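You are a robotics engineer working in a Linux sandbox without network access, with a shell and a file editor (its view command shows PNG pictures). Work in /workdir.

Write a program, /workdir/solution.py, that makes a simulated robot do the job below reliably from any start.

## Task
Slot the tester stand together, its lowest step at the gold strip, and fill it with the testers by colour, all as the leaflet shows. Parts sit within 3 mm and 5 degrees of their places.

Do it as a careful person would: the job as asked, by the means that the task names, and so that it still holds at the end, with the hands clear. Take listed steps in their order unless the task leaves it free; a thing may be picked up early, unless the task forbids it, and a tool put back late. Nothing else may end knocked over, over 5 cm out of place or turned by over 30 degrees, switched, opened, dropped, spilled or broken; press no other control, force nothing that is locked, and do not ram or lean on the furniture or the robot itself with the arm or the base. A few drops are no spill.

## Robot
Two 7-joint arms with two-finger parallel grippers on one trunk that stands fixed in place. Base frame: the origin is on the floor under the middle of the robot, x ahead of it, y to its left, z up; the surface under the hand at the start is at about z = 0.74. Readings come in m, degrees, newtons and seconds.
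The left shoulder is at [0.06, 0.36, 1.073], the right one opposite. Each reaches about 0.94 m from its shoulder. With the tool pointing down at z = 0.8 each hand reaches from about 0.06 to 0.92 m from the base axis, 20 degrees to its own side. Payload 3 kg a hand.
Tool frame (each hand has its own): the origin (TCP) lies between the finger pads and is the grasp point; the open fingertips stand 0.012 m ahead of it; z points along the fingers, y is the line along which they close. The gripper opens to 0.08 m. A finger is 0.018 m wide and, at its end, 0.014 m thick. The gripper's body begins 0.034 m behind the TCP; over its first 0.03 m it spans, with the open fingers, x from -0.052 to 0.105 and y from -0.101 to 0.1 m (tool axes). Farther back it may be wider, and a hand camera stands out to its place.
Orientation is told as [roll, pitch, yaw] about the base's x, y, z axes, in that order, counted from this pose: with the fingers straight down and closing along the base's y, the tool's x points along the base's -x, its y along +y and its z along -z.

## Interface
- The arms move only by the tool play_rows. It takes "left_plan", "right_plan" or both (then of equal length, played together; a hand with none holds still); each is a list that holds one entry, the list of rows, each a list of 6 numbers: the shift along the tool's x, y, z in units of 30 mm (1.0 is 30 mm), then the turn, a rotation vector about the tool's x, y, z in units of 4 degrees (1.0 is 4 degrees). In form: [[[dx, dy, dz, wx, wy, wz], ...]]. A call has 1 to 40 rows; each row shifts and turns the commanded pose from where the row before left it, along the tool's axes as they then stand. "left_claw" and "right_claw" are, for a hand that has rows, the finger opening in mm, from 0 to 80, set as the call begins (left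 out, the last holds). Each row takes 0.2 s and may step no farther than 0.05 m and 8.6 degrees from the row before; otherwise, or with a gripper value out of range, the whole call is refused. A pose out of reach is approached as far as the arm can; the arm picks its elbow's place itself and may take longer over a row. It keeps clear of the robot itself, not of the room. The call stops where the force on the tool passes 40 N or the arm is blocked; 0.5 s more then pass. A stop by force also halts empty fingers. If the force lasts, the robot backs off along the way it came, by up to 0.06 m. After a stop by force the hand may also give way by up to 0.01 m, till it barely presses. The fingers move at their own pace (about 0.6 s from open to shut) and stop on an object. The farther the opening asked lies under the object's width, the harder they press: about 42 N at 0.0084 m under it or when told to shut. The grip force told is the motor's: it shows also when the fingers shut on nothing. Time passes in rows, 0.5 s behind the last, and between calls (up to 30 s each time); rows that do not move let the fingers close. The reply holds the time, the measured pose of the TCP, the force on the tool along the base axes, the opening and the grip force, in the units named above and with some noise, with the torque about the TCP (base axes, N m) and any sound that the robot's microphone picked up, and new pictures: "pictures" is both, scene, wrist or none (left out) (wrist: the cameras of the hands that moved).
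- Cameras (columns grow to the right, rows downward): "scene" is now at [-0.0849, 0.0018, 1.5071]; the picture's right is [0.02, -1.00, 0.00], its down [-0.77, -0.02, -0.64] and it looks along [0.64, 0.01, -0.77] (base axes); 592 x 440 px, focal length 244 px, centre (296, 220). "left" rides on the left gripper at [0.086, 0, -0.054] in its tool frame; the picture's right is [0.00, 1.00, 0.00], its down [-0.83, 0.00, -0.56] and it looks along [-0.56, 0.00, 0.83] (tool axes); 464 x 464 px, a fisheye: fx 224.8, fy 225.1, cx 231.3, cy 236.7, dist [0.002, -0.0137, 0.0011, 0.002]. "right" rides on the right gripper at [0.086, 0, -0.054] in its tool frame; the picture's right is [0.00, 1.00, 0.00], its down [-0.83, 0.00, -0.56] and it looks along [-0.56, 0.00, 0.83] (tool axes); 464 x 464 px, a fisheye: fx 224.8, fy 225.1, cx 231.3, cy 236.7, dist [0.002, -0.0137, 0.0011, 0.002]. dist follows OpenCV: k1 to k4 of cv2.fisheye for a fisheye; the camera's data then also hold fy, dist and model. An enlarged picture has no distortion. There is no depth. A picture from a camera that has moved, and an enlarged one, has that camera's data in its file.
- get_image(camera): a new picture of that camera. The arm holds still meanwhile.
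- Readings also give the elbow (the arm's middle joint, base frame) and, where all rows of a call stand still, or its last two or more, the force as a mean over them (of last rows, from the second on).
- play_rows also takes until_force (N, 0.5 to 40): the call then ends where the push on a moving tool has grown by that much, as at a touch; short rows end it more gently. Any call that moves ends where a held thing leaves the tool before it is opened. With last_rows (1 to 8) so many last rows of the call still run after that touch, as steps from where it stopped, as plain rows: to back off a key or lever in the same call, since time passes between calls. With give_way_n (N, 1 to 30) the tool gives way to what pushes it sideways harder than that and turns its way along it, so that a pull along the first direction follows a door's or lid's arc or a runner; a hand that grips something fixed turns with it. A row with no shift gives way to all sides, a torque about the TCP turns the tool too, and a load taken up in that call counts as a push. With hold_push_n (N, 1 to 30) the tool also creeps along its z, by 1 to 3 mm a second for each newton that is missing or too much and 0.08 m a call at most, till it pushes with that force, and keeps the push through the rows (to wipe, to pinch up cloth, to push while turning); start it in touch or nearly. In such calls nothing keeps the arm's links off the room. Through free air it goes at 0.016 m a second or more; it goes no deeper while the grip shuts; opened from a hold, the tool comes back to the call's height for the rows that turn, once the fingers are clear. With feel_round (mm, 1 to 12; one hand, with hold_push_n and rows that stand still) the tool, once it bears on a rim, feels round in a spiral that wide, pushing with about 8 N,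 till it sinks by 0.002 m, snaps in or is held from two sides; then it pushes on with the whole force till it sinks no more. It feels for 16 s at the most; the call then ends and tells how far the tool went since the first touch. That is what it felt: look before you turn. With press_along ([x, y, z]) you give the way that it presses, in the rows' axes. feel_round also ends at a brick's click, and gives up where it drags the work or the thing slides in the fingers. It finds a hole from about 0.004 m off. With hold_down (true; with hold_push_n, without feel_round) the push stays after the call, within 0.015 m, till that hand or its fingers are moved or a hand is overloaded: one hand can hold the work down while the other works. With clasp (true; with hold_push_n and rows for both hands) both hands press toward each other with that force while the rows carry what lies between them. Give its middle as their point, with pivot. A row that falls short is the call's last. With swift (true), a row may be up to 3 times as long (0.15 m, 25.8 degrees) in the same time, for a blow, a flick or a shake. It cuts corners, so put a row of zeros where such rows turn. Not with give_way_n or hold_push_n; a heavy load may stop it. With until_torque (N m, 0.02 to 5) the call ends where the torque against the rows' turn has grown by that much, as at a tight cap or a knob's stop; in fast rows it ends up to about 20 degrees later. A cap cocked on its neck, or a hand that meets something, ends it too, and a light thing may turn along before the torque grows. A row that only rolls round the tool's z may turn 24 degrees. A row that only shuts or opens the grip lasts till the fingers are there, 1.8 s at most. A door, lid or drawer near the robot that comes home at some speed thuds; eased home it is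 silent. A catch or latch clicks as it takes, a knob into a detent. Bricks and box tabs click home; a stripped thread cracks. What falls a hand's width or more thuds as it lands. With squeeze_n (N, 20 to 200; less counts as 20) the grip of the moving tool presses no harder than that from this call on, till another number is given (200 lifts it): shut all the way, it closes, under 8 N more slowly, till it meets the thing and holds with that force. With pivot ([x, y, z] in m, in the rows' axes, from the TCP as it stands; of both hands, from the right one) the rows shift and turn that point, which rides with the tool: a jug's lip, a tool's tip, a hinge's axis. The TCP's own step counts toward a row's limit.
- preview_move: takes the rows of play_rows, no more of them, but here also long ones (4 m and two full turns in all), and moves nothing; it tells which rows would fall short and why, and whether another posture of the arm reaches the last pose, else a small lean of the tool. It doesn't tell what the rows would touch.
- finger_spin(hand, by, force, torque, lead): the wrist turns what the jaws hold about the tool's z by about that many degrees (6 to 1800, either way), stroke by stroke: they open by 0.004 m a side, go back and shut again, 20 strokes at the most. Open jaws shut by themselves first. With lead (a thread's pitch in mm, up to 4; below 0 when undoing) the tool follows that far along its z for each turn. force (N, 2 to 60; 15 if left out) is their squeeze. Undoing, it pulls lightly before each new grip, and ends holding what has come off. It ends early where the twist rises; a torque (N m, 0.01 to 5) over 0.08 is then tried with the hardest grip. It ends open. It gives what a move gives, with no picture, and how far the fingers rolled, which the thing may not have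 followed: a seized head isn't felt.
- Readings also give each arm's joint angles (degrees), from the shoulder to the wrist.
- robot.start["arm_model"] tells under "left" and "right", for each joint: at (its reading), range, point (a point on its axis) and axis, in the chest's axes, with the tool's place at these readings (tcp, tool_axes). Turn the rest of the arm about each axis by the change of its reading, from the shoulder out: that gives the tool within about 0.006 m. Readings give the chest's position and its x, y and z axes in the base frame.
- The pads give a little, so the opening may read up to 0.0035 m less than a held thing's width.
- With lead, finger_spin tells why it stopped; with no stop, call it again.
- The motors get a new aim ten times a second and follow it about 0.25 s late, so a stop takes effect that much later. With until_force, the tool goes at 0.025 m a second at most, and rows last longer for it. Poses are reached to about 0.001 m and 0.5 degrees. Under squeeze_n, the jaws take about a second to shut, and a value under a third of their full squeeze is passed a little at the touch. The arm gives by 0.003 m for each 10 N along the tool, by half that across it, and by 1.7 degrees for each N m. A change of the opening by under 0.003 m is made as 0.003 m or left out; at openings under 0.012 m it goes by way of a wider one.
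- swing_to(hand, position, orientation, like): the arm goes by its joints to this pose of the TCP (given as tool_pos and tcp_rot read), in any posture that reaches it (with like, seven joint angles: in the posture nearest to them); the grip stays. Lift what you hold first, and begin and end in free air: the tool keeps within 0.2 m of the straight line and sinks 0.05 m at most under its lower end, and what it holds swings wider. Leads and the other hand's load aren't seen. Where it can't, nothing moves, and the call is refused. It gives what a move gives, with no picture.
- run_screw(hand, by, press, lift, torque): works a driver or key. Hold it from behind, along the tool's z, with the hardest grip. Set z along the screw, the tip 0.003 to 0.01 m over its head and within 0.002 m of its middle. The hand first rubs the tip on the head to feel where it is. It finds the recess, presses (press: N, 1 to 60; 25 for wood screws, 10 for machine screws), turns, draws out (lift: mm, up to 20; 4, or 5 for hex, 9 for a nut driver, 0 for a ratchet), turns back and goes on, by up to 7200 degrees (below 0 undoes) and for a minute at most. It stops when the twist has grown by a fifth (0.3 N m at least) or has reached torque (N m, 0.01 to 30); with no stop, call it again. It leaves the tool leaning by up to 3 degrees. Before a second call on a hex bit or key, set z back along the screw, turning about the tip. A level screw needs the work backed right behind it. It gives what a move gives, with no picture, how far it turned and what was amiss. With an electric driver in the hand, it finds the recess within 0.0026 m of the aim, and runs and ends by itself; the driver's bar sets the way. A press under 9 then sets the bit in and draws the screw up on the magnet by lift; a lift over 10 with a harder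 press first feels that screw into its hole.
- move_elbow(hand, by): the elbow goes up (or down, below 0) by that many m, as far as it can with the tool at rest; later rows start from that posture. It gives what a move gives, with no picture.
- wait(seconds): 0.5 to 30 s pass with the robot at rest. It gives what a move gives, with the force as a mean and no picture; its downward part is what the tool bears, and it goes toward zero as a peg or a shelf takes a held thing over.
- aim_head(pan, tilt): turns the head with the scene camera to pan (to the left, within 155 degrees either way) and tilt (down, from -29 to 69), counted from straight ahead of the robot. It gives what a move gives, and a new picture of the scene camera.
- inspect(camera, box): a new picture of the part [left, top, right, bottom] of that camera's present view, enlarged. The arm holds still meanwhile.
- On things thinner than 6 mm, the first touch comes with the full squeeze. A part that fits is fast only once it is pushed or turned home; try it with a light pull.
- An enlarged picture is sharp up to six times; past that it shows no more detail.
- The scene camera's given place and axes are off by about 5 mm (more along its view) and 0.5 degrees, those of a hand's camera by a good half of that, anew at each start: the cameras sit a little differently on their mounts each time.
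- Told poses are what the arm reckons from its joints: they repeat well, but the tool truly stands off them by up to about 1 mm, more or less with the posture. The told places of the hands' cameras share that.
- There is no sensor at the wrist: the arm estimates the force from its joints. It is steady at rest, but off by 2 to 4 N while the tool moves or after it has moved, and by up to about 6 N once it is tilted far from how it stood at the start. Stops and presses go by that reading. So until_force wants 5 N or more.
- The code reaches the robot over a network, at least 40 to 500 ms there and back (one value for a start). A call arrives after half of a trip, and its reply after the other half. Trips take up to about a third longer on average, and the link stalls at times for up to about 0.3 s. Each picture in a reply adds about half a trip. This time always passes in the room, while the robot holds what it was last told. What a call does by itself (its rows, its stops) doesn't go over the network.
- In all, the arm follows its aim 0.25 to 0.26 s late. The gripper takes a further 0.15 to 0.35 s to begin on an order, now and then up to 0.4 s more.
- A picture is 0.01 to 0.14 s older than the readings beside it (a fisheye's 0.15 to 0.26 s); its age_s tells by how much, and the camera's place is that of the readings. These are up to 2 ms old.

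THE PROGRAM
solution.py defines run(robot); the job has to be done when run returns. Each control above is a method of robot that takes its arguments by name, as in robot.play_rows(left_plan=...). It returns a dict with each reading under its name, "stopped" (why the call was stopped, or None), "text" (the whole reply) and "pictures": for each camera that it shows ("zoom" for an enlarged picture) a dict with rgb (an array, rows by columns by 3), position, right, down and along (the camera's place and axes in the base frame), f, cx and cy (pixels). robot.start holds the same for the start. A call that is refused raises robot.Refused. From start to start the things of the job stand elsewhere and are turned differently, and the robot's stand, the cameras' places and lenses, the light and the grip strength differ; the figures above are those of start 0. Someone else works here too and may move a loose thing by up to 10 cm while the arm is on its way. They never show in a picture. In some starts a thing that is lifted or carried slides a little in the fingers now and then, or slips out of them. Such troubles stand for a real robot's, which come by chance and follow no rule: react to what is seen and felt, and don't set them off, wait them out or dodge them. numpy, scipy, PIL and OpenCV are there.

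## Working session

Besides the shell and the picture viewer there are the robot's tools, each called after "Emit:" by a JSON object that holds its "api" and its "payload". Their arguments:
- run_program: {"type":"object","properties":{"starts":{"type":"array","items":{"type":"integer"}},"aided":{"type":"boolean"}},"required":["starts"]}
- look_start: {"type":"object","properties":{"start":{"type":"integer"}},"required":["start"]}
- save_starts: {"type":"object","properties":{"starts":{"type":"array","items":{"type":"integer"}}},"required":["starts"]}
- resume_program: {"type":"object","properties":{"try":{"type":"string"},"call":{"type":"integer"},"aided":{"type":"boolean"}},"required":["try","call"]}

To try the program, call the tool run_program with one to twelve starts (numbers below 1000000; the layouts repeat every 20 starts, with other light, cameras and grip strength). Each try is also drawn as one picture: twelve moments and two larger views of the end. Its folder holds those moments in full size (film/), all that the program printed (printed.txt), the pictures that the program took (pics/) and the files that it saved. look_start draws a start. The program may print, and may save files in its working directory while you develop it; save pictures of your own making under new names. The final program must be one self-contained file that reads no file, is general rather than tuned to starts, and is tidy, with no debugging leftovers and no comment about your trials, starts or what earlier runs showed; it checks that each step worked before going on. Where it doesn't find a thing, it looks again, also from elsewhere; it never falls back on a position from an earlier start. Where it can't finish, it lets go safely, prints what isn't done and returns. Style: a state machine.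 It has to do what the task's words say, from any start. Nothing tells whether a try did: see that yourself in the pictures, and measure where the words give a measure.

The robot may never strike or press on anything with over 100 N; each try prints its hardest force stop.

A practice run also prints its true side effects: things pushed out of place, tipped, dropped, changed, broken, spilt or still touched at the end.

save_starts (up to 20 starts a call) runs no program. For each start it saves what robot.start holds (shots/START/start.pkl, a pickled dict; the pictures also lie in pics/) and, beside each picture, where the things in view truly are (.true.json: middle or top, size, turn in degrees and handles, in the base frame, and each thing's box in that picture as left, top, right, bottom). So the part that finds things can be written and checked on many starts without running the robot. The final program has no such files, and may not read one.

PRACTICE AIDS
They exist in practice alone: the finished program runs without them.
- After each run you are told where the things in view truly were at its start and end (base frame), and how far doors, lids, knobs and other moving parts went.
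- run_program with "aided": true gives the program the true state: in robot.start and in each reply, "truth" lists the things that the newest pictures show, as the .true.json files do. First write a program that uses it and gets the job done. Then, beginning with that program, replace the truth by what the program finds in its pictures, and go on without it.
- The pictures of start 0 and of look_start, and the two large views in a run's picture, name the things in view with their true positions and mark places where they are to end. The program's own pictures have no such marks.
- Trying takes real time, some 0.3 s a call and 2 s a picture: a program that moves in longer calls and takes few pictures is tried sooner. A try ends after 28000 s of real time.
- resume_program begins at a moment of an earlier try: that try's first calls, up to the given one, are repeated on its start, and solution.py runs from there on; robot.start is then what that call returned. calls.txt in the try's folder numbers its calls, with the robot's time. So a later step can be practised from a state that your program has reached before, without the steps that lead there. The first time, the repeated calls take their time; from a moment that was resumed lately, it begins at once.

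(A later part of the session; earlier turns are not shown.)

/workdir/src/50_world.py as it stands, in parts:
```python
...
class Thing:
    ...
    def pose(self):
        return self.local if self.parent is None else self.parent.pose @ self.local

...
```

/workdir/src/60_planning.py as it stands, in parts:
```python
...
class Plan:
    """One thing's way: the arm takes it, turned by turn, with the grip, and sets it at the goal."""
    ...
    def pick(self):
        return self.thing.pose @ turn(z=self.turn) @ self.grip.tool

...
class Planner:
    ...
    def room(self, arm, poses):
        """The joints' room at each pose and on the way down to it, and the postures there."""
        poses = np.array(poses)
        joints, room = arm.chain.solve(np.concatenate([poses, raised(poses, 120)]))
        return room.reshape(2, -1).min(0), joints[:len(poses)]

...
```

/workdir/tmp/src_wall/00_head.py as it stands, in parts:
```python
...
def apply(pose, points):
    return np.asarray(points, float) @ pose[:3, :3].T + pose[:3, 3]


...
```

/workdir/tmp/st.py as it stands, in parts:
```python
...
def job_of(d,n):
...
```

```bash
cd /workdir; cp tmp/solution_plain_ctx21a.py tmp/fallback_keep.py; md5sum tmp/solution_plain_ctx21a.py; ls runs | tail -12; for s in 2 4; do echo "== $s"; grep -v "fit SIGN" runs/082_start$s/log.txt | grep -E "STATE|DROPPED|STOP|REFUSED" | cut -c1-160 | tail -40; done
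```

```text
5b44794996249bd783b37d506521ada6  tmp/solution_plain_ctx21a.py
078_start7
079_start7
080_start4
081_start7
082_start0
082_start1
082_start15
082_start2
082_start3
082_start4
082_start5
082_start6
== 2
402.6 #184    DROPPED header sign True [ 330.3 -496.5  743.9  -14.3  120.8 -118.9]
402.6 #184 STATE choose
402.6 #184 STATE choose_for_flat_sign 
402.6 #184 STATE draw_sign
427.2 #188     play_ r 1 {'until_force': 8} [ 343.6 -547.8  758.1] [ -0.1   0.2 -76. ] F [-1.2 -1.6  0.8] gap 69.6 STOP the force on the tool changed by as much
428.9 #189 STATE failed header sign
428.9 #189 STATE choose
428.9 #189 STATE search
443.6 #198    DROPPED header sign True [ 330.7 -496.2  743.9   90.2   10.8   10.9]
443.6 #198 STATE choose
443.6 #198 STATE choose_for_flat_sign 
443.6 #198 STATE draw_sign
468.4 #202     play_ r 1 {'until_force': 8} [ 343.9 -547.9  758.3] [ -0.1   0.2 -75.9] F [-0.7 -0.3  0.9] gap 69.6 STOP the force on the tool changed by as much
470.0 #203 STATE failed header sign
470.0 #203 STATE choose
470.0 #203 STATE search
484.8 #212    DROPPED header sign True [ 330.7 -495.7  739.4   87.4   10.6   11.2]
484.8 #212 STATE choose
484.8 #212 STATE choose_for_flat_sign 
484.8 #212 STATE pinch_sign
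506.0 #217 STATE failed header sign
506.0 #217 STATE choose
506.0 #217 STATE search
525.4 #227    DROPPED header sign True [ 330.7 -496.2  743.5  -14.3  120.4 -119.2]
525.4 #227 STATE choose
525.4 #227 STATE choose_for_flat_sign 
525.4 #227 STATE draw_sign
551.1 #231     play_ r 1 {'until_force': 8} [ 343.6 -548.2  758.2] [  0.    0.2 -75.9] F [-1.5 -0.6  1.6] gap 69.6 STOP the force on the tool changed by as much
552.7 #232 STATE failed header sign
552.7 #232 STATE choose
552.7 #232 STATE search
567.5 #241    DROPPED header sign True [ 331.  -496.3  743.8  -14.4  120.8 -119. ]
567.5 #241 STATE choose
567.5 #241 STATE choose_for_flat_sign 
567.5 #241 STATE draw_sign
592.5 #245     play_ r 1 {'until_force': 8} [ 345.1 -548.6  758.1] [ -0.1   0.1 -76.2] F [-1.6 -0.7  1.9] gap 69.3 STOP the force on the tool changed by as much
594.1 #246 STATE failed header sign
594.1 #246 STATE choose
594.1 #246 STATE finish
599.1 #247 STATE report
== 4
292.2 #171 STATE choose
292.2 #171 STATE choose_for_flat_sign 
292.2 #171 STATE draw_sign
315.5 #175     play_ r 1 {'until_force': 8} [ 354.9 -617.4  758.2] [  0.   0. -76.] F [-1.4  0.9  0.7] gap 69.5 STOP the force on the tool changed by as much as
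316.9 #176 STATE failed header sign
316.9 #176 STATE choose
316.9 #176 STATE search
329.5 #185    DROPPED header sign True [ 368.1 -671.6  742.4   15.4 -119.5 -120.7]
329.5 #185 STATE choose
329.5 #185 STATE choose_for_flat_sign 
329.5 #185 STATE draw_sign
352.6 #189     play_ r 1 {'until_force': 8} [ 355.  -617.6  758.4] [ -0.1  -0.1 -75.9] F [-0.1  2.2  0.2] gap 69.5 STOP the force on the tool changed by as much
354.0 #190 STATE failed header sign
354.0 #190 STATE choose
354.0 #190 STATE search
366.6 #199    DROPPED header sign True [ 368.6 -671.8  742.4   15.4 -119.4 -120.7]
366.6 #199 STATE choose
366.6 #199 STATE choose_for_flat_sign 
366.6 #199 STATE draw_sign
391.2 #203     play_ r 1 {'until_force': 8} [ 354.7 -617.9  758.2] [  0.    0.1 -75.6] F [ 0.2  0.2 -1.1] gap 69.5 STOP the force on the tool changed by as much
395.1 #206 STATE failed header sign
395.1 #206 STATE choose
395.1 #206 STATE search
407.8 #215    DROPPED header sign True [ 367.4 -672.2  742.5   15.8 -119.1 -120.4]
407.8 #215 STATE choose
407.8 #215 STATE choose_for_flat_sign 
407.8 #215 STATE draw_sign
431.0 #219     play_ r 1 {'until_force': 8} [ 353.7 -618.   758.2] [  0.   -0.1 -75.5] F [0.5 3.4 0.8] gap 69.5 STOP the force on the tool changed by as much as
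432.4 #220 STATE failed header sign
432.4 #220 STATE choose
432.4 #220 STATE search
445.1 #229    DROPPED header sign True [ 367.3 -672.1  742.3  -88.8  -11.9   10.8]
445.1 #229 STATE choose
445.1 #229 STATE choose_for_flat_sign 
445.1 #229 STATE draw_sign
469.1 #233     play_ r 1 {'until_force': 8} [ 353.6 -618.3  758.1] [  0.   -0.1 -75.5] F [0.3 0.3 1.5] gap 69.5 STOP the force on the tool changed by as much as
470.5 #234 STATE failed header sign
470.5 #234 STATE choose
470.5 #234 STATE finish
475.1 #235 STATE report
```

```bash
cd /workdir; wc -l src/*; diff -r tmp/src_ctx21a src | head -500
```

```text
   113 src/00_head.py
   237 src/10_shapes.py
   258 src/20_vision.py
   215 src/25_finding.py
    95 src/30_kinematics.py
   136 src/40_arms.py
   429 src/50_world.py
   369 src/60_planning.py
   527 src/70_job.py
  2379 total
diff -r tmp/src_ctx21a/40_arms.py src/40_arms.py
100,101c100,101
<         """Press the fingertips on what they touch, and draw it along the way (x, y) in short steps."""
<         goal = self.pose[:2, 3] + way
---
>         """Press the fingertips on what they touch, and draw it along the way (x, y, turn) in short steps."""
>         goal, turned = np.r_[self.pose[:2, 3], 0] + way, 0
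103c103
<             force, left = self.reading("contact_force")[2], goal - self.pose[:2, 3]
---
>             force, left = self.reading("contact_force")[2], goal - (*self.pose[:2, 3], turned)
106,109c106,110
<             along = unit(left) * min(np.linalg.norm(left), 8) * (force > 0.7 * push)
<             step = np.r_[along, np.clip((force - push) / 3.5, -5, 2)]
<             self.aim = shift(*step) @ self.aim
<             if not self.play([np.r_[step @ self.aim[:3, :3] / 3, 0, 0, 0]] * 3):
---
>             x, y, yaw = unit(left) * min(np.linalg.norm(left), 8) * (force > 0.7 * push)
>             step = np.array([(x, y, np.clip((force - push) / 3.5, -5, 2)), (0, 0, yaw)])
>             row = (step @ self.aim[:3, :3]).ravel() / 3
>             self.aim, turned = self.aim @ np.linalg.matrix_power(nudge(row), 3), turned + yaw
>             if not self.play([row] * 3):
diff -r tmp/src_ctx21a/50_world.py src/50_world.py
126a127,131
> def sign_grips():
>     """By its faces from above; lying flat, by an end that stands out over the table's edge."""
>     return [Grip(tool_pose((-55, 0, 89), 0, 20), 6, 24), Grip(tool_pose((-103, 0, 55), 0, 90), 6, 30, lying=True)]
> 
> 
142,143c147,148
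<     sign = Thing("header sign", SIGN, grips=[Grip(tool_pose((-55, 0, 89), 0, 20), 6, 24)], turns=(0, 180),
<                  seat=shift(0, 92, 99), depth=36, bite=10, supports=cheeks)
---
>     sign = Thing("header sign", SIGN, grips=sign_grips(), turns=(0, 180), seat=shift(0, 92, 99),
>                  depth=36, bite=10, supports=cheeks)
diff -r tmp/src_ctx21a/60_planning.py src/60_planning.py
8a9
> OVERHANG = 65       # by which the end of a flat sign is drawn out over the table's edge
37a39,79
> @dataclass
> class Slide:
>     """The way of a sign that lies flat, too wide for the fingers, to the table's front edge."""
>     sign: Thing
>     arm: Arm
>     goal: np.ndarray  # a level pose for the middle of its upper face, with x along the sign
>     turn: float       # of the hand
>     OPENING = 70
> 
>     @property
>     def start(self):
>         """The same pose as the sign lies now."""
>         along = self.sign.pose[:2, 0] * np.sign(self.sign.pose[:2, 0] @ self.goal[:2, 0])
>         return shift(*apply(self.sign.pose, (0, 0, 55)) + (0, 0, 3)) @ turn(z=np.degrees(np.arctan2(*along[::-1])))
> 
>     @property
>     def way(self):
>         """The shift (x, y) and the turn from the one to the other."""
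>         return np.r_[(self.goal - self.start)[:2, 3], change_of(inverse(self.start) @ self.goal)[5]]
> 
>     @property
>     def stations(self):
>         start, change = self.start, change_of(inverse(self.start) @ self.goal)
>         return np.array([start @ nudge(change * share) for share in np.linspace(0, 1, 8)])
> 
>     @property
>     def presses(self):
>         """The tool's poses along the way, with its fingertips on the sign."""
>         return self.stations @ tool_pose((0, 0, 12), self.turn)
> 
>     @property
>     def covered(self):
>         """For each station, points that the sign covers, a little over the table."""
>         return spread(slab(-125, 125, -55, 55, 0, 10), self.stations) * (1, 1, 0) + (0, 0, TABLE_Z + 12)
> 
>     @property
>     def space(self):
>         """Points that the sign and the hand pass through."""
>         return np.concatenate([*self.covered, *spread(hand_skin(self.OPENING), self.presses)])
> 
> 
228a271,301
>     def rate_slide(self, slide, ignoring):
>         """How well the flat sign can be drawn along that way and taken by its end; far below 0 where it can't."""
>         solids = self.world.solids([slide.sign, *ignoring])
>         touched = (clearance(slide.covered[..., None, :], solids) < 5).sum(1)
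>         if touched[-1] or touched.max() > touched[0] + 3:  # it may slide off things, but not onto them
>             return RULED_OUT
>         room = self.room(slide.arm, [slide.goal @ turn(x=90) @ shift(z=-55) @ slide.sign.grips[1].tool])[0][0]
>         if room < 2 * LEAST_ROOM:
>             return RULED_OUT
>         merit = self.rate(slide.arm, slide.presses, slide.OPENING, solids).min()
>         return merit + min(room, 25) / 10 - np.linalg.norm(slide.way * (1, 1, 8)) / 200
> 
>     def plan_slide(self, arms, ignoring=()):
>         """The best way to draw the flat sign to where an end of it overhangs; None if it lies high up or is shut in."""
>         sign, table = self.world.sign, self.world.table
>         slides = [Slide(sign, arm, shift(table[:, 0].min() - OVERHANG, arm.outward * y, TABLE_Z + 6)
>                         @ turn(z=-arm.outward * yaw) @ shift(125), hand)
>                   for arm in arms for y in np.arange(300, (arm.outward * table[:, 1]).max() - 80, 35)
>                   for yaw in (-15, 0, 15, 30) for hand in (90, -90)]
>         if not slides or slides[0].start[2, 3] > TABLE_Z + 45:
>             return None
>         merits = [self.rate_slide(slide, ignoring) for slide in slides]
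>         return slides[np.argmax(merits)] if max(merits) > RULED_OUT / 2 else None
> 
>     def plan_pinch(self, arms):
>         """The plan to take the flat sign by an overhanging end, or None."""
>         sign, front = self.world.sign, self.world.table[:, 0].min()
>         plans = [Plan(sign, arm, sign.grips[1], yaw) for arm in arms for yaw in sign.turns]
>         return next((plan for plan in plans if plan.pick[0, 3] < front - 25 and plan.pick[1, 3] * plan.arm.outward > 0
>                      and self.room(plan.arm, [plan.pick])[0][0] > LEAST_ROOM), None)
> 
231,234c304,311
<         outward, grip = part.parent.outward, part.grip
<         yaw = 90 if not grip.lying else 30 if grip.tool[1, 3] * outward > 0 else 70
<         attitude = turn(z=180) @ turn(x=-outward * 90) if part in self.world.shelves else turn(z=-outward * yaw)
<         return shift(470, 0, 1020 if grip.lying else 960) @ attitude @ inverse(part.local)
---
>         outward = part.parent.outward
>         if part is self.world.sign:
>             place = shift(470, 0, 960) @ turn(z=-outward * 90)
>         elif part is self.world.brace:
>             place = shift(470, 0, 1020) @ turn(z=-outward * (30 if part.grip.tool[1, 3] * outward > 0 else 70))
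>         else:  # a shelf's top points at the other hand
>             place = shift(470, 0, 1020) @ turn(z=180) @ turn(x=-outward * 90)
>         return place @ inverse(part.local)
diff -r tmp/src_ctx21a/70_job.py src/70_job.py
7a8
> SIGN_PUSH = 11      # and on the sign
26a28
>         self.slide = None      # how the sign is to be drawn, if it has fallen flat
80a83,84
>             if sign.is_lying:
>                 return self.choose_for_flat_sign(free)
104a109,120
>     def choose_for_flat_sign(self, free):
>         """Plan to take the sign by an end, to draw it to the table's edge, or to clear its way there of testers."""
>         planner, testers = self.planner, self.world.loose_testers()
>         self.plan = planner.plan_pinch(free)
>         if self.plan:
>             return self.pinch_sign
>         self.slide = planner.plan_slide(free)
>         if self.slide:
>             return self.draw_sign
>         roomy = planner.plan_slide(free, testers)
>         return self.take if roomy and self.clear(roomy.space, 12, testers, free) else self.failed(self.world.sign)
> 
169c185
<             arm.drag((self.workplace - plinth.pose)[:2, 3], DRAG_PUSH)
---
>             arm.drag((*(self.workplace - plinth.pose)[:2, 3], 0), DRAG_PUSH)
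174a191,219
>     def draw_sign(self):
>         """Draw the flat sign under the fingertips till an end of it stands out over the table's edge."""
>         slide = self.slide
>         arm, sign, hover = slide.arm, slide.sign, raised(slide.presses[0], 130)
>         self.park(self.other(arm))
>         self.travel(arm, hover)
>         shown = self.world.track_around(hover[:3, 3], arm.look(hover, opening=slide.OPENING), sign)
>         press = slide.presses[0]
>         if shown and distance(raised(press, 130), hover) < 10:
>             arm.glide(raised(press, 15), step=25, rest=1)
>             arm.glide(raised(press, -6), until_force=8)
>             arm.drag(slide.way, SIGN_PUSH)
>             sign.set(shift(*(arm.pose - press)[:2, 3]) @ sign.pose)
>         sign.forget()
>         return self.failed(sign)
> 
>     def pinch_sign(self):
>         """Take the flat sign by its overhanging end, with the hand level."""
>         plan = self.plan
>         arm, sign = plan.arm, plan.thing
>         self.park(self.other(arm))
>         self.travel(arm, self.hover_over(plan))
>         arm.set_fingers(plan.grip.opening)
>         if not self.grasp(plan):
>             sign.forget()
>             return self.failed(sign)
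>         arm.glide(raised(arm.aim, 25), step=10)
>         return self.choose
> 
358c403,404
<         if thing in self.world.shelves and thing.parent in self.arms:  # it is passed on sideways
---
>         passed_sideways = thing in self.world.shelves and thing.parent in self.arms
>         if passed_sideways or thing is self.world.sign and plan.grip.lying:  # a level hand comes from the side
367c413
<         up = np.array([0, 0, 1]) if grip.lying else plan.thing.pose[:3, 2]
---
>         up = unit((hover - plan.pick)[:3, 3]) if grip.lying else plan.thing.pose[:3, 2]
```

```bash
cd /workdir; sed -n 92,136p src/40_arms.py; grep -n "STATE draw_sign" runs/082_start4/log.txt | head -3; grep -v "fit SIGN" runs/082_start4/log.txt | awk '/STATE draw_sign/{c++} c>=1' | cut -c1-200 | head -75
```

```text
        return through

    def feel_for_pocket(self):
        """Push down lightly and feel round till the held thing sinks in."""
        self.play([np.zeros(6)] * 3, hold_push_n=10, feel_round=3, press_along=(-self.aim[2, :3]).tolist())
        self.aim = self.pose

    def drag(self, way, push):
        """Press the fingertips on what they touch, and draw it along the way (x, y, turn) in short steps."""
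        goal, turned = np.r_[self.pose[:2, 3], 0] + way, 0
        for _ in range(int(np.linalg.norm(way) / 8) + 12):
            force, left = self.reading("contact_force")[2], goal - (*self.pose[:2, 3], turned)
            if left @ unit(way) < 3:
                break
            x, y, yaw = unit(left) * min(np.linalg.norm(left), 8) * (force > 0.7 * push)
            step = np.array([(x, y, np.clip((force - push) / 3.5, -5, 2)), (0, 0, yaw)])
            row = (step @ self.aim[:3, :3]).ravel() / 3
            self.aim, turned = self.aim @ np.linalg.matrix_power(nudge(row), 3), turned + yaw
            if not self.play([row] * 3):
                raise Stopped(self.link.reply["stopped"])
        self.glide(raised(self.pose, 3), raised(self.pose, 20), step=6)

    def swing(self, poses, joints):
        """Go by the joints to the last of the poses, in free air; through them in rows if the robot finds no way."""
        end = poses[-1]
        angles = Rotation.from_matrix((end @ inverse(DOWN))[:3, :3]).as_euler("xyz", degrees=True)
        try:
            self.link.call("swing_to", hand=self.side, position=(end[:3, 3] / 1000).tolist(),
                           orientation=angles.tolist(), like=np.array(joints).tolist())
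            self.note_arrival(end)
        except self.link.robot.Refused:
            self.glide(*poses)
        if self.link.reply["stopped"] or distance(self.pose, end) > 10:
            raise Stopped(self.link.reply["stopped"])

    def note_arrival(self, pose):
        """Rows go on from the pose last commanded, unless the tool was kept from it."""
        miss = change_of(inverse(pose) @ self.pose)
        self.aim = pose if np.linalg.norm(miss[:3]) < 1.5 and np.linalg.norm(miss[3:]) < 0.8 else self.pose

    def look(self, *poses, **options):
        """Go through the poses, come to rest and take a picture."""
        self.glide(*poses, rest=2, pictures="wrist", **options)
        return View(self.link.reply["pictures"][self.side], self.camera_correction,
                    moved(fingers(self.gap) + PALM, self.pose))
244:149.9 #92 STATE draw_sign
336:249.9 #154 STATE draw_sign
383:292.2 #171 STATE draw_sign
149.9 #92 STATE draw_sign
168.0 #93     swing r 0  [ 622.9 -449.1  903.8] [ 0.2  0.2 88.6] F [0.  0.2 0.2] gap 0.0  
170.0 #94     play_ r 3 {'right_claw': 70.0} [ 622.6 -449.3  903.9] [ 0.1  0.1 88.5] F [ 0.2  0.5 -0.1] gap 69.5  
170.0 #94    LOOK right 94
170.0 #94       fit group1 pr 5.0 d [ 0.3 -0.4 -0.  -0.   0.   0.1] q 0.95 192 1.0
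170.0 #94       fit group2 pr 5.0 d [ 0.4 -0.7  0.   0.   0.   0. ] q 0.93 258 0.6
172.0 #95     play_ r 6  [ 623.  -449.8  789.5] [ 0.1  0.1 88.5] F [0.6 3.3 0.6] gap 69.5  
173.6 #96     play_ r 1 {'until_force': 8} [ 624.2 -450.   776.7] [ 0.1  0.1 88.5] F [-0.4  1.9  0.4] gap 69.5 STOP the force on the tool changed by as much as was asked 
174.8 #97     play_ r 3  [ 623.7 -450.3  776.4] [ 0.1  0.1 88.5] F [-1.5  2.4  6.8] gap 69.5  
176.0 #98     play_ r 3  [ 623.7 -450.3  776.4] [ 0.1  0.  88.5] F [-2.9  2.6  9.3] gap 69.5  
177.2 #99     play_ r 3  [ 618.4 -454.6  775.2] [-0.1  0.  88.9] F [3.7 1.  6.4] gap 69.4  
178.4 #100     play_ r 3  [ 618.4 -454.6  775.2] [-0.1 -0.1 88.9] F [3.1 2.  9.8] gap 69.4  
179.6 #101     play_ r 3  [ 611.  -459.3  774.1] [-0.2 -0.2 89.2] F [ 1.3 -1.   9.1] gap 69.2  
180.8 #102     play_ r 3  [ 604.5 -462.9  773.4] [-0.3 -0.2 89.7] F [1.6 1.7 7.7] gap 69.4  
181.9 #103     play_ r 3  [ 598.4 -466.9  772.5] [-0.3 -0.3 90.1] F [3.7 0.6 6. ] gap 69.8  
183.2 #104     play_ r 3  [ 598.4 -466.9  772.5] [-0.3 -0.3 90.1] F [2.3 1.3 8.8] gap 69.8  
184.3 #105     play_ r 3  [ 591.3 -471.9  771.7] [-0.4  0.  90.5] F [ 5.  -1.3  9.7] gap 69.7  
185.5 #106     play_ r 3  [ 584.9 -475.6  770.9] [-0.5 -0.1 90.9] F [4.1 2.6 8.4] gap 69.5  
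186.7 #107     play_ r 3  [ 578.2 -479.9  770.5] [-0.5 -0.2 91.2] F [3.6 0.9 9.5] gap 69.7  
188.3 #108     play_ r 3  [ 570.9 -484.4  770. ] [-0.6  0.  91.6] F [ 2.9 -0.3  9. ] gap 69.7  
189.5 #109     play_ r 3  [ 564.6 -487.9  769.6] [-0.6 -0.1 91.8] F [4.4 2.5 7.7] gap 69.7  
190.8 #110     play_ r 3  [ 554.7 -491.9  763. ] [-0.1 -0.2 92.9] F [ 0.   2.1 -1.4] gap 69.5  
192.0 #111     play_ r 3  [ 555.2 -492.2  760.2] [-0.1 -0.2 92.9] F [ 0.7  2.5 -0.2] gap 69.5  
193.2 #112     play_ r 3  [ 555.4 -492.2  758.4] [ 0.  -0.1 92.9] F [-2.4  2.5  5.8] gap 69.7  
194.4 #113     play_ r 3  [ 555.5 -492.2  758.4] [ 0.  -0.1 92.9] F [-3.1  2.7  8.1] gap 69.7  
195.6 #114     play_ r 3  [ 550.5 -496.2  758.1] [ 0.   0.  92.9] F [2.4 3.2 6.4] gap 69.4  
196.8 #115     play_ r 3  [ 550.5 -496.2  758.1] [ 0.   0.  92.9] F [1.7 2.6 8.7] gap 69.4  
198.0 #116     play_ r 3  [ 544.8 -500.5  758.1] [ 0.   0.  93.4] F [ 1.9  4.2 10.7] gap 69.4  
199.2 #117     play_ r 3  [ 537.8 -504.5  758.3] [ 0.   0.1 93.9] F [ 4.6  3.9 11.8] gap 69.4  
200.3 #118     play_ r 3  [ 530.  -509.9  758.1] [ 0.   0.1 94.4] F [ 4.6  1.  12.3] gap 69.4  
201.5 #119     play_ r 3  [ 523.9 -513.3  758.2] [ 0.   0.1 94.7] F [3.7 4.2 9. ] gap 69.2  
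202.7 #120     play_ r 3  [ 516.6 -517.6  758.2] [ 0.   0.1 95. ] F [ 4.4  4.3 12.2] gap 69.1  
203.9 #121     play_ r 3  [ 510.8 -521.4  758.1] [ 0.   0.1 95.3] F [ 5.9  4.8 11.7] gap 69.1  
205.1 #122     play_ r 3  [ 502.5 -526.7  758.2] [ 0.   0.1 95.9] F [0.5 2.5 9.2] gap 69.2  
206.3 #123     play_ r 3  [ 496.8 -530.1  758.1] [ 0.   0.1 96.2] F [ 5.3  4.1 12.2] gap 69.2  
207.5 #124     play_ r 3  [ 489.5 -534.3  758.2] [ 0.   0.1 96.4] F [ 3.9  2.9 13.3] gap 69.2  
208.7 #125     play_ r 3  [ 483.5 -538.   758.1] [ 0.   0.1 96.9] F [ 3.7  4.5 10.3] gap 69.2  
209.9 #126     play_ r 3  [ 476.3 -541.8  758.2] [ 0.   0.1 97.4] F [ 4.2  4.1 11.6] gap 69.2  
211.1 #127     play_ r 3  [ 469.2 -546.1  758.2] [ 0.   0.1 97.9] F [ 3.8  3.3 12.4] gap 69.2  
212.3 #128     play_ r 3  [ 462.9 -551.1  758.2] [ 0.   0.1 98.5] F [5.5 4.  8.8] gap 69.2  
213.4 #129     play_ r 3  [ 455.7 -555.4  758.3] [ 0.   0.1 98.4] F [1.8 2.5 9.7] gap 69.2  
214.6 #130     play_ r 3  [ 449.  -559.8  758.2] [ 0.   0.1 98.8] F [ 0.7  2.2 13.7] gap 69.2  
215.8 #131     play_ r 3  [ 441.7 -563.3  758.1] [ 0.   0.1 99.3] F [ 5.   3.3 11.8] gap 69.2  
217.0 #132     play_ r 3  [ 434.5 -567.5  758.3] [ 0.   0.1 99.8] F [4.6 2.7 8.9] gap 69.2  
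218.2 #133     play_ r 3  [ 427.7 -571.8  758.2] [  0.    0.2 100.3] F [ 3.9  3.5 11.2] gap 69.2  
219.4 #134     play_ r 3  [ 420.7 -576.7  758.1] [  0.    0.2 100.8] F [ 0.1  2.  12.7] gap 69.2  
220.6 #135     play_ r 3  [ 413.9 -580.5  758. ] [  0.    0.2 101.1] F [2.5 2.5 7.9] gap 69.2  
221.8 #136     play_ r 3  [ 407.7 -583.7  758.2] [  0.    0.1 101.3] F [ 5.3  3.8 11.8] gap 69.2  
223.0 #137     play_ r 3  [ 400.9 -588.3  758.1] [  0.    0.1 101.9] F [ 3.2  4.9 12. ] gap 69.2  
224.2 #138     play_ r 3  [ 393.4 -593.6  758.2] [  0.    0.2 102.2] F [ 3.9  1.6 13.2] gap 69.4  
225.4 #139     play_ r 3  [ 385.6 -597.4  758.1] [  0.    0.1 102.7] F [1.4 1.2 9.9] gap 69.4  
226.6 #140     play_ r 3  [ 380.5 -600.8  758.1] [  0.    0.1 103.2] F [ 5.7  3.2 10.6] gap 69.4  
227.8 #141     play_ r 3  [ 373.2 -604.9  758.1] [  0.    0.1 103.3] F [3.3 3.1 9.1] gap 69.4  
228.9 #142     play_ r 3  [ 367.1 -609.5  758.3] [  0.    0.2 103.9] F [ 4.4  2.1 11.6] gap 69.4  
230.1 #143     play_ r 3  [ 360.2 -613.4  758.4] [  0.    0.3 104.4] F [ 4.7  4.1 11.2] gap 69.4  
231.3 #144     play_ r 3  [ 353.2 -617.7  758. ] [  0.    0.3 104.4] F [ 4.8  1.5 10.7] gap 69.4  
232.9 #145     play_ r 5  [ 351.8 -617.8  778. ] [  0.    0.2 104.4] F [ 0.   2.6 -2.4] gap 69.5  
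232.9 #145 STATE failed header sign
232.9 #145 STATE choose
232.9 #145 STATE search
233.7 #146     play_ l 1  [ 359.8  599.6 1130.1] [  0.1 -27.8 -72. ] F [-1.1 -1.  -0.3] gap 80.0  
235.5 #147     play_ r 6  [ 351.6 -617.8 1009.9] [ -0.1   0.3 104.4] F [ 0.8 -0.9 -0.8] gap 69.5  
241.0 #148     swing r 0  [ 349.1 -585.1 1005.5] [ -0.2  10.2 -94.5] F [0.7 0.8 0. ] gap 69.5  
242.0 #149     play_ r 2  [ 349.  -585.1 1005.6] [ -0.1  10.2 -94.5] F [0.7 1.  0.2] gap 69.5  
242.0 #149    LOOK right 149
245.2 #150     swing r 0  [ 374.9 -778.3 1006.3] [ 0.1 10.   4.9] F [ 1.1  1.9 -1.6] gap 69.5  
246.2 #151     play_ r 2  [ 375.  -778.1 1006.2] [ 0.  10.   4.8] F [ 0.6  1.8 -1.9] gap 69.5  
246.2 #151    LOOK right 151
248.8 #152     swing r 0  [ 359.7 -600.  1130. ] [  0.  -28.1  72.1] F [ 0.8 -0.9 -2. ] gap 69.5  
249.9 #154    SIDE scene 154 f 477
249.9 #154       fit group17 pr 3 d [ 0.   0.6  0.2  0.  -0.  -0.1] q 0.81 994 1.0
249.9 #154    SEATED header sign q 0.32 h -0.6
249.9 #154    DROPPED header sign True [ 368.3 -668.1  741.8   11.1 -121.6 -123.5]
249.9 #154 STATE choose
249.9 #154 STATE choose_for_flat_sign 
```

```bash
cd /workdir; cat tmp/st.py; cat tmp/t_slide.py; ls runs/082_start4 | head -30; cat dev/drop6.py; sed -n 40,125p src/70_job.py
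```

```text
# load a Job from a job_###.pkl (offline)
exec(open('/workdir/dev/dbg.py').read())
np.set_printoptions(precision=1,suppress=True,linewidth=200)
class R:
    class Refused(Exception): pass
def set_arm(a,pose,gap=None):
    j=a.chain.solve([pose])[0][0]; ang=Rotation.from_matrix((pose@inverse(DOWN))[:3,:3]).as_euler('xyz',degrees=True)
    a.link.reply=dict(a.link.reply,**{a.side+'_tool_pos':pose[:3,3]/1000,a.side+'_tcp_rot':ang,a.side+'_joint angles':j}); a.aim=pose
    if gap is not None: a.link.reply[a.side+'_finger_gap']=gap/1000
def job_of(d,n):
    st=pickle.load(open(f'/workdir/runs/{d}/job_{n:03d}.pkl','rb')); s=int(d.split('start')[1])%20
    r=R(); r.start=pickle.load(open(f'/workdir/shots/{s}/start.pkl','rb')); r.start.update(st['start']); J=Job(r)
    nm=lambda p:getattr(p,'name',getattr(p,'side',None)); P={nm(x):x for x in J.world.things+J.arms}; P[None]=None
    for k,(l,p,f) in st['things'].items(): P[k].local,P[k].parent,P[k].grasped,P[k].grip=l,P[p],l,(P[k].grips or [None])[0]
    for a,c,m in zip(J.arms,st['corr'],st['aim']): a.camera_correction=c; set_arm(a,m)
    J.scene_correction,J.world.table,J.workplace=st['scene'],st['table'].reshape(-1,2),st['workplace']
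    return J,P
exec(open('/workdir/tmp/st.py').read())
import time
for d,n in (('069_start7',125),('069_start4',92),('069_start6',108),('069_start0',91)):
    J,P=job_of(d,n); W=J.world; t=time.time()
    if W.sign.local is None: print(d,'not found'); continue
    print(d,'sign',apply(W.sign.pose,(0,0,55)),tilt_of(W.sign.pose),'front',W.table[:,0].min())
    for ign in ((),W.loose_testers()):
        s=J.planner.plan_slide(J.arms,ign)
        print('  ',s and (s.arm.side,s.goal[:3,3],yaw_of(s.goal),s.turn,s.way,J.planner.rate_slide(s,ign)),'%.1f s'%(time.time()-t))
    if s:
        W.sign.set(s.goal@shift(z=-3)@turn(x=90)@shift(z=-55)); p=J.planner.plan_pinch(J.arms); print('   pinch',p and (p.arm.side,p.turn,p.pick[:3,3],J.planner.room(p.arm,[p.pick])))
        for roll in (90,-90):
            W.sign.set(s.goal@shift(z=-3)@turn(x=roll)@shift(z=-55)); p=J.planner.plan_pinch(J.arms)
            arm=p.arm; set_arm(arm,s.presses[-1]@shift(z=-200))
            st,sw=J.planner.route(arm,J.hover_over(p)); print('   route',st[:3,3],[(q[-1][:3,3],j.round()) for q,j in sw])
            set_arm(arm,p.pick); W.sign.hold(arm,p.grip,W.sign.pose@turn(z=p.turn)); m=J.planner.meeting(W.sign)
            st,sw=J.planner.route(arm,m); print('   to meeting',m[:3,3],J.planner.room(arm,[m])[0],st[:3,3],[(q[-1][:3,3],j.round()) for q,j in sw])
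calls.txt
film
film.png
job_020.pkl
job_046.pkl
job_072.pkl
job_083.pkl
job_092.pkl
job_145.pkl
job_154.pkl
job_162.pkl
job_171.pkl
job_176.pkl
job_185.pkl
job_190.pkl
job_199.pkl
job_206.pkl
job_215.pkl
job_220.pkl
job_229.pkl
job_234.pkl
log.txt
ov_008.jpg
ov_010.jpg
ov_012.jpg
ov_016.jpg
ov_018.jpg
ov_020.jpg
ov_023.jpg
ov_030.jpg

# DEV: let the sign go while it is lifted, so that it tends to fall flat
def dev_setup(J):
    seed=int(abs(J.left.pose[0,3]*100+J.right.pose[1,3]*1000+J.head_eye[0]*1e4))
    rng=np.random.default_rng(seed); W=J.world
    target=W.sign
    height=float(rng.choice([10,30,60])); off=(rng.normal()*6,-rng.uniform(5,30)); take=J.take; done=[]
    def dropping():
        nxt=take()
        if J.plan.thing is target and target.parent is J.plan.arm and not done and target.lost_at is None:
            done.append(1); arm=J.plan.arm; L('DROP',target.name,height,off); print('DROP',target.name,height,off)
            arm.glide(shift(*off,height)@arm.aim@turn(x=rng.normal()*5,z=rng.normal()*6))
            try: arm.glide(raised(arm.aim,120),opening=40)
            except Stopped: pass
            arm.aim=arm.pose; arm.set_fingers(0)
            raise Stopped('dev')
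        return nxt
    J.take=dropping
_waiting=World.waiting
def waiting(self):
    w=_waiting(self)
    return [] if self.brace.parent is self.plinth else w
World.waiting=waiting
Job.review=lambda self:None
MOST_FAILURES=8

    # -- States -------------------------------------------------------------------------------------

    def survey(self):
        """Find the things from the head, and set all three cameras right against the plinth."""
        world = self.world
        whole, *scene = self.scene_views()
        world.table = table_outline(whole)
        for thing in (world.plinth, world.rack, world.leaflet):
            world.find(thing, scene)
        if world.plinth.local is None and not self.look_for([world.plinth]):
            return self.finish
        for arm in self.arms:
            self.calibrate(arm)
        self.scene_correction, _ = fit_camera([scene], world.plinth.pose, (5, 5, 12, 0.5, 0.5, 0.5), 0.3,
                                              world.solids([world.plinth]))
        for thing in world.things[1:]:
            world.find(thing, scene, upright=True)
        self.look_for(world.missing(), from_head=False)
        self.workplace = self.planner.workplace()
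        self.surveyed = True
        return self.choose

    def choose(self):
        """Plan the next step."""
        world, planner = self.world, self.planner
        world.note_losses()
        self.plan, waiting = None, world.waiting()
        self.steps += 1
        if self.steps > MOST_STEPS or any(thing.failures >= MOST_FAILURES for thing in waiting):
            return self.finish
        if not waiting:
            return self.review
        thing, sign, free = waiting[0], world.sign, self.free_arms()
        for held in world.held():
            if held is thing or held is not sign:
                return self.choose_for_held(held, held is thing and self.workplace is None)
        if world.sought():
            return self.search
        if self.workplace is not None:
            way = planner.plinth_way(self.workplace, planner.plan_drag(self.workplace, free)[1])
            return self.take if self.clear(way, 12, world.loose_testers(), free) else self.draw_plinth
        if thing in (world.brace, sign) and sign.parent not in self.arms:  # in the rack, it bars the way to the brace
            if sign.is_lying:
                return self.choose_for_flat_sign(free)
            self.plan = planner.plan(sign, free, [])
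            return self.take if self.plan else self.failed(thing)
        self.plan = planner.plan_seating(thing, free)
        return self.take if self.plan else self.choose_for_barred(thing, free)

    def choose_for_barred(self, thing, free):
        """Plan what has to happen first, where none of the free arms can bring a thing to its seat."""
        world, planner = self.world, self.planner
        others = [tester for tester in world.loose_testers() if tester is not thing]
        self.plan = planner.plan_seating(thing, self.arms, others)
        if self.plan and self.plan.arm not in free:
            return self.hand_over
        if self.plan:
            return self.take if self.clear(planner.hand_space(self.plan), 30, others, free) else self.failed(thing)
        thing.failures += 1
        room = max(planner.seating_room(thing, arm, [world.plinth.pose])[0] for arm in free)
        if not thing.is_round or room < LEAST_ROOM:
            self.workplace = planner.workplace()
            return self.choose
        if self.set_aside(thing, free):
            return self.take
        reach = planner.plan(thing, free, [], ignoring=others)
        return self.take if reach and self.clear(planner.hand_space(reach), 30, others, free) else self.choose

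    def choose_for_flat_sign(self, free):
        """Plan to take the sign by an end, to draw it to the table's edge, or to clear its way there of testers."""
        planner, testers = self.planner, self.world.loose_testers()
        self.plan = planner.plan_pinch(free)
        if self.plan:
            return self.pinch_sign
        self.slide = planner.plan_slide(free)
        if self.slide:
            return self.draw_sign
        roomy = planner.plan_slide(free, testers)
        return self.take if roomy and self.clear(roomy.space, 12, testers, free) else self.failed(self.world.sign)

    def choose_for_held(self, thing, seating):
        """Plan where a thing that is in the fingers goes."""
        planner = self.planner
        fit_to_seat = seating and (thing.is_round or not thing.grip.lying)
        self.plan = planner.plan_held(thing, planner.seat_goals(thing), True) if fit_to_seat else None
```

```bash
cd /workdir; cat > tmp/t_p.py <<'E'
exec(open('/workdir/tmp/st.py').read())
import time,glob
for d,n in (('082_start4',154),('082_start4',185),('082_start2',184),('082_start2',198),('082_start2',212)):
    J,P=job_of(d,n); W=J.world; sign=W.sign
    print(d,n,'sign mid',apply(sign.pose,(0,0,55)),'x axis',sign.pose[:3,0],'front',W.table[:,0].min(), 'table',W.table.round().tolist())
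    for arm in J.arms:
        for yaw in sign.turns:
            p=Plan(sign,arm,sign.grips[1],yaw); print('   ',arm.side,yaw,p.pick[:3,3],p.pick[:3,2],J.planner.room(arm,[p.pick])[0])
E
python3 tmp/t_p.py 2>&1 | cut -c1-250; grep -n "def room" -A14 src/60_planning.py; grep -n "class Plan:" -A26 src/60_planning.py; head -12 src/60_planning.py
```

```text
082_start4 154 sign mid [ 359.1 -613.9  742.5] x axis [-1.  -0.2 -0. ] front 296.0 table [[397.0, 610.0], [296.0, 450.0], [296.0, -94.0], [300.0, -454.0], [360.0, -786.0], [792.0, -790.0], [828.0, -790.0], [960.0, -786.0], [1004.0, -782.0], [1004.0, 
    left 0 [ 460.6 -596.6  744. ] [-1.  -0.2 -0. ] [-99.]
    left 180 [ 257.6 -631.1  741.1] [1.  0.2 0. ] [-99.]
    right 0 [ 460.6 -596.6  744. ] [-1.  -0.2 -0. ] [26.]
    right 180 [ 257.6 -631.1  741.1] [1.  0.2 0. ] [-99.]
082_start4 185 sign mid [ 354.8 -618.3  742.9] x axis [-1.  -0.2 -0. ] front 296.0 table [[397.0, 610.0], [296.0, 450.0], [296.0, -94.0], [300.0, -454.0], [360.0, -786.0], [792.0, -790.0], [828.0, -790.0], [960.0, -786.0], [1004.0, -782.0], [1004.0, 
    left 0 [ 454.7 -593.3  744.2] [-1.  -0.2 -0. ] [-99.]
    left 180 [ 254.8 -643.2  741.7] [1.  0.2 0. ] [-99.]
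    right 0 [ 454.7 -593.3  744.2] [-1.  -0.2 -0. ] [28.7]
    right 180 [ 254.8 -643.2  741.7] [1.  0.2 0. ] [-99.]
082_start2 184 sign mid [ 343.5 -549.9  743.1] x axis [-1.  -0.2 -0. ] front 288.0 table [[365.0, 706.0], [296.0, 446.0], [292.0, 358.0], [288.0, -190.0], [288.0, -458.0], [375.0, -682.0], [904.0, -682.0], [972.0, -678.0], [976.0, -646.0], [980.0, -1
    left 0 [ 443.5 -525.3  743.6] [-1.  -0.2 -0. ] [-99.]
    left 180 [ 243.5 -574.5  742.6] [1.  0.2 0. ] [-99.]
    right 0 [ 443.5 -525.3  743.6] [-1.  -0.2 -0. ] [31.9]
    right 180 [ 243.5 -574.5  742.6] [1.  0.2 0. ] [-89.6]
082_start2 198 sign mid [ 343.9 -549.6  743.2] x axis [1.  0.2 0. ] front 288.0 table [[365.0, 706.0], [296.0, 446.0], [292.0, 358.0], [288.0, -190.0], [288.0, -458.0], [375.0, -682.0], [904.0, -682.0], [972.0, -678.0], [976.0, -646.0], [980.0, -134.
    left 0 [ 243.9 -574.2  743.1] [1.  0.2 0. ] [-99.]
    left 180 [ 443.9 -525.   743.4] [-1.  -0.2 -0. ] [-99.]
    right 0 [ 243.9 -574.2  743.1] [1.  0.2 0. ] [-88.1]
    right 180 [ 443.9 -525.   743.4] [-1.  -0.2 -0. ] [31.7]
082_start2 212 sign mid [ 343.9 -549.   741.5] x axis [1.  0.2 0. ] front 288.0 table [[365.0, 706.0], [296.0, 446.0], [292.0, 358.0], [288.0, -190.0], [288.0, -458.0], [375.0, -682.0], [904.0, -682.0], [972.0, -678.0], [976.0, -646.0], [980.0, -134.
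    left 0 [ 243.9 -573.8  741.2] [1.  0.2 0. ] [-99.]
    left 180 [ 443.9 -524.2  741.7] [-1.  -0.2 -0. ] [-99.]
    right 0 [ 243.9 -573.8  741.2] [1.  0.2 0. ] [14.3]
    right 180 [ 443.9 -524.2  741.7] [-1.  -0.2 -0. ] [31.6]
84:    def room(self, arm, poses):
85-        """The joints' room at each pose and on the way down to it, and the postures there."""
86-        poses = np.array(poses)
87-        joints, room = arm.chain.solve(np.concatenate([poses, raised(poses, 120)]))
88-        return room.reshape(2, -1).min(0), joints[:len(poses)]
89-
90-    def rate(self, arm, poses, opening, solids, failures=0):
91-        """How well the arm can work at each pose, from 0 to 2; far below 0 where it can't."""
92-        room, joints = self.room(arm, poses)
93-        merits, reached = np.full(len(room), RULED_OUT), room > LEAST_ROOM
94-        if reached.any():
95-            solids = solids + [other.chain.upper_arm for other in self.arms if other is not arm]
96-            skins = spread(hand_skin(opening), np.array(poses)[reached])
97-            gaps = np.minimum(clearance(skins, solids), arm.chain.limb_gaps(joints[reached], solids))
98-            across = np.maximum(-np.array(poses)[reached, 1, 3] * arm.outward - 80, 0)
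21:class Plan:
22-    """One thing's way: the arm takes it, turned by turn, with the grip, and sets it at the goal."""
23-    thing: Thing
24-    arm: Arm
25-    grip: Grip
26-    turn: float
27-    goal: np.ndarray = None  # on the plinth if seating, else in the base frame
28-    seating: bool = False
29-
30-    @property
31-    def pick(self):
32-        return self.thing.pose @ turn(z=self.turn) @ self.grip.tool
33-
34-    def likeness(self, arm, grip, yaw):
35-        """0 for another arm, 1 for the same arm, 2 if it also takes the thing in the same way."""
36-        return (arm is self.arm) * (1 + (grip is self.grip and abs(yaw - self.turn) < 40))
37-
38-
39-@dataclass
40-class Slide:
41-    """The way of a sign that lies flat, too wide for the fingers, to the table's front edge."""
42-    sign: Thing
43-    arm: Arm
44-    goal: np.ndarray  # a level pose for the middle of its upper face, with x along the sign
45-    turn: float       # of the hand
46-    OPENING = 70
47-

# ---------------------------------------------------------------------------------------------------
# Planning: which arm, which grip, which way
# ---------------------------------------------------------------------------------------------------

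LEAST_ROOM = 5.0    # degrees to a joint's end
LEAST_GAP = 3.0     # between the hand and what it must not touch; less for a thing that is hard to get at
RULED_OUT = -99.0
OVERHANG = 65       # by which the end of a flat sign is drawn out over the table's edge
HOOK_LEANS = (35, 24, 15)  # of the hand that draws the plinth; the more it leans, the deeper it hooks into the slot
SEAT_TURNS = {0: 0.0, 12: 0.15, -12: 0.15, 24: 0.4, -24: 0.4}  # a tester goes in with the camera toward the gold strip
```

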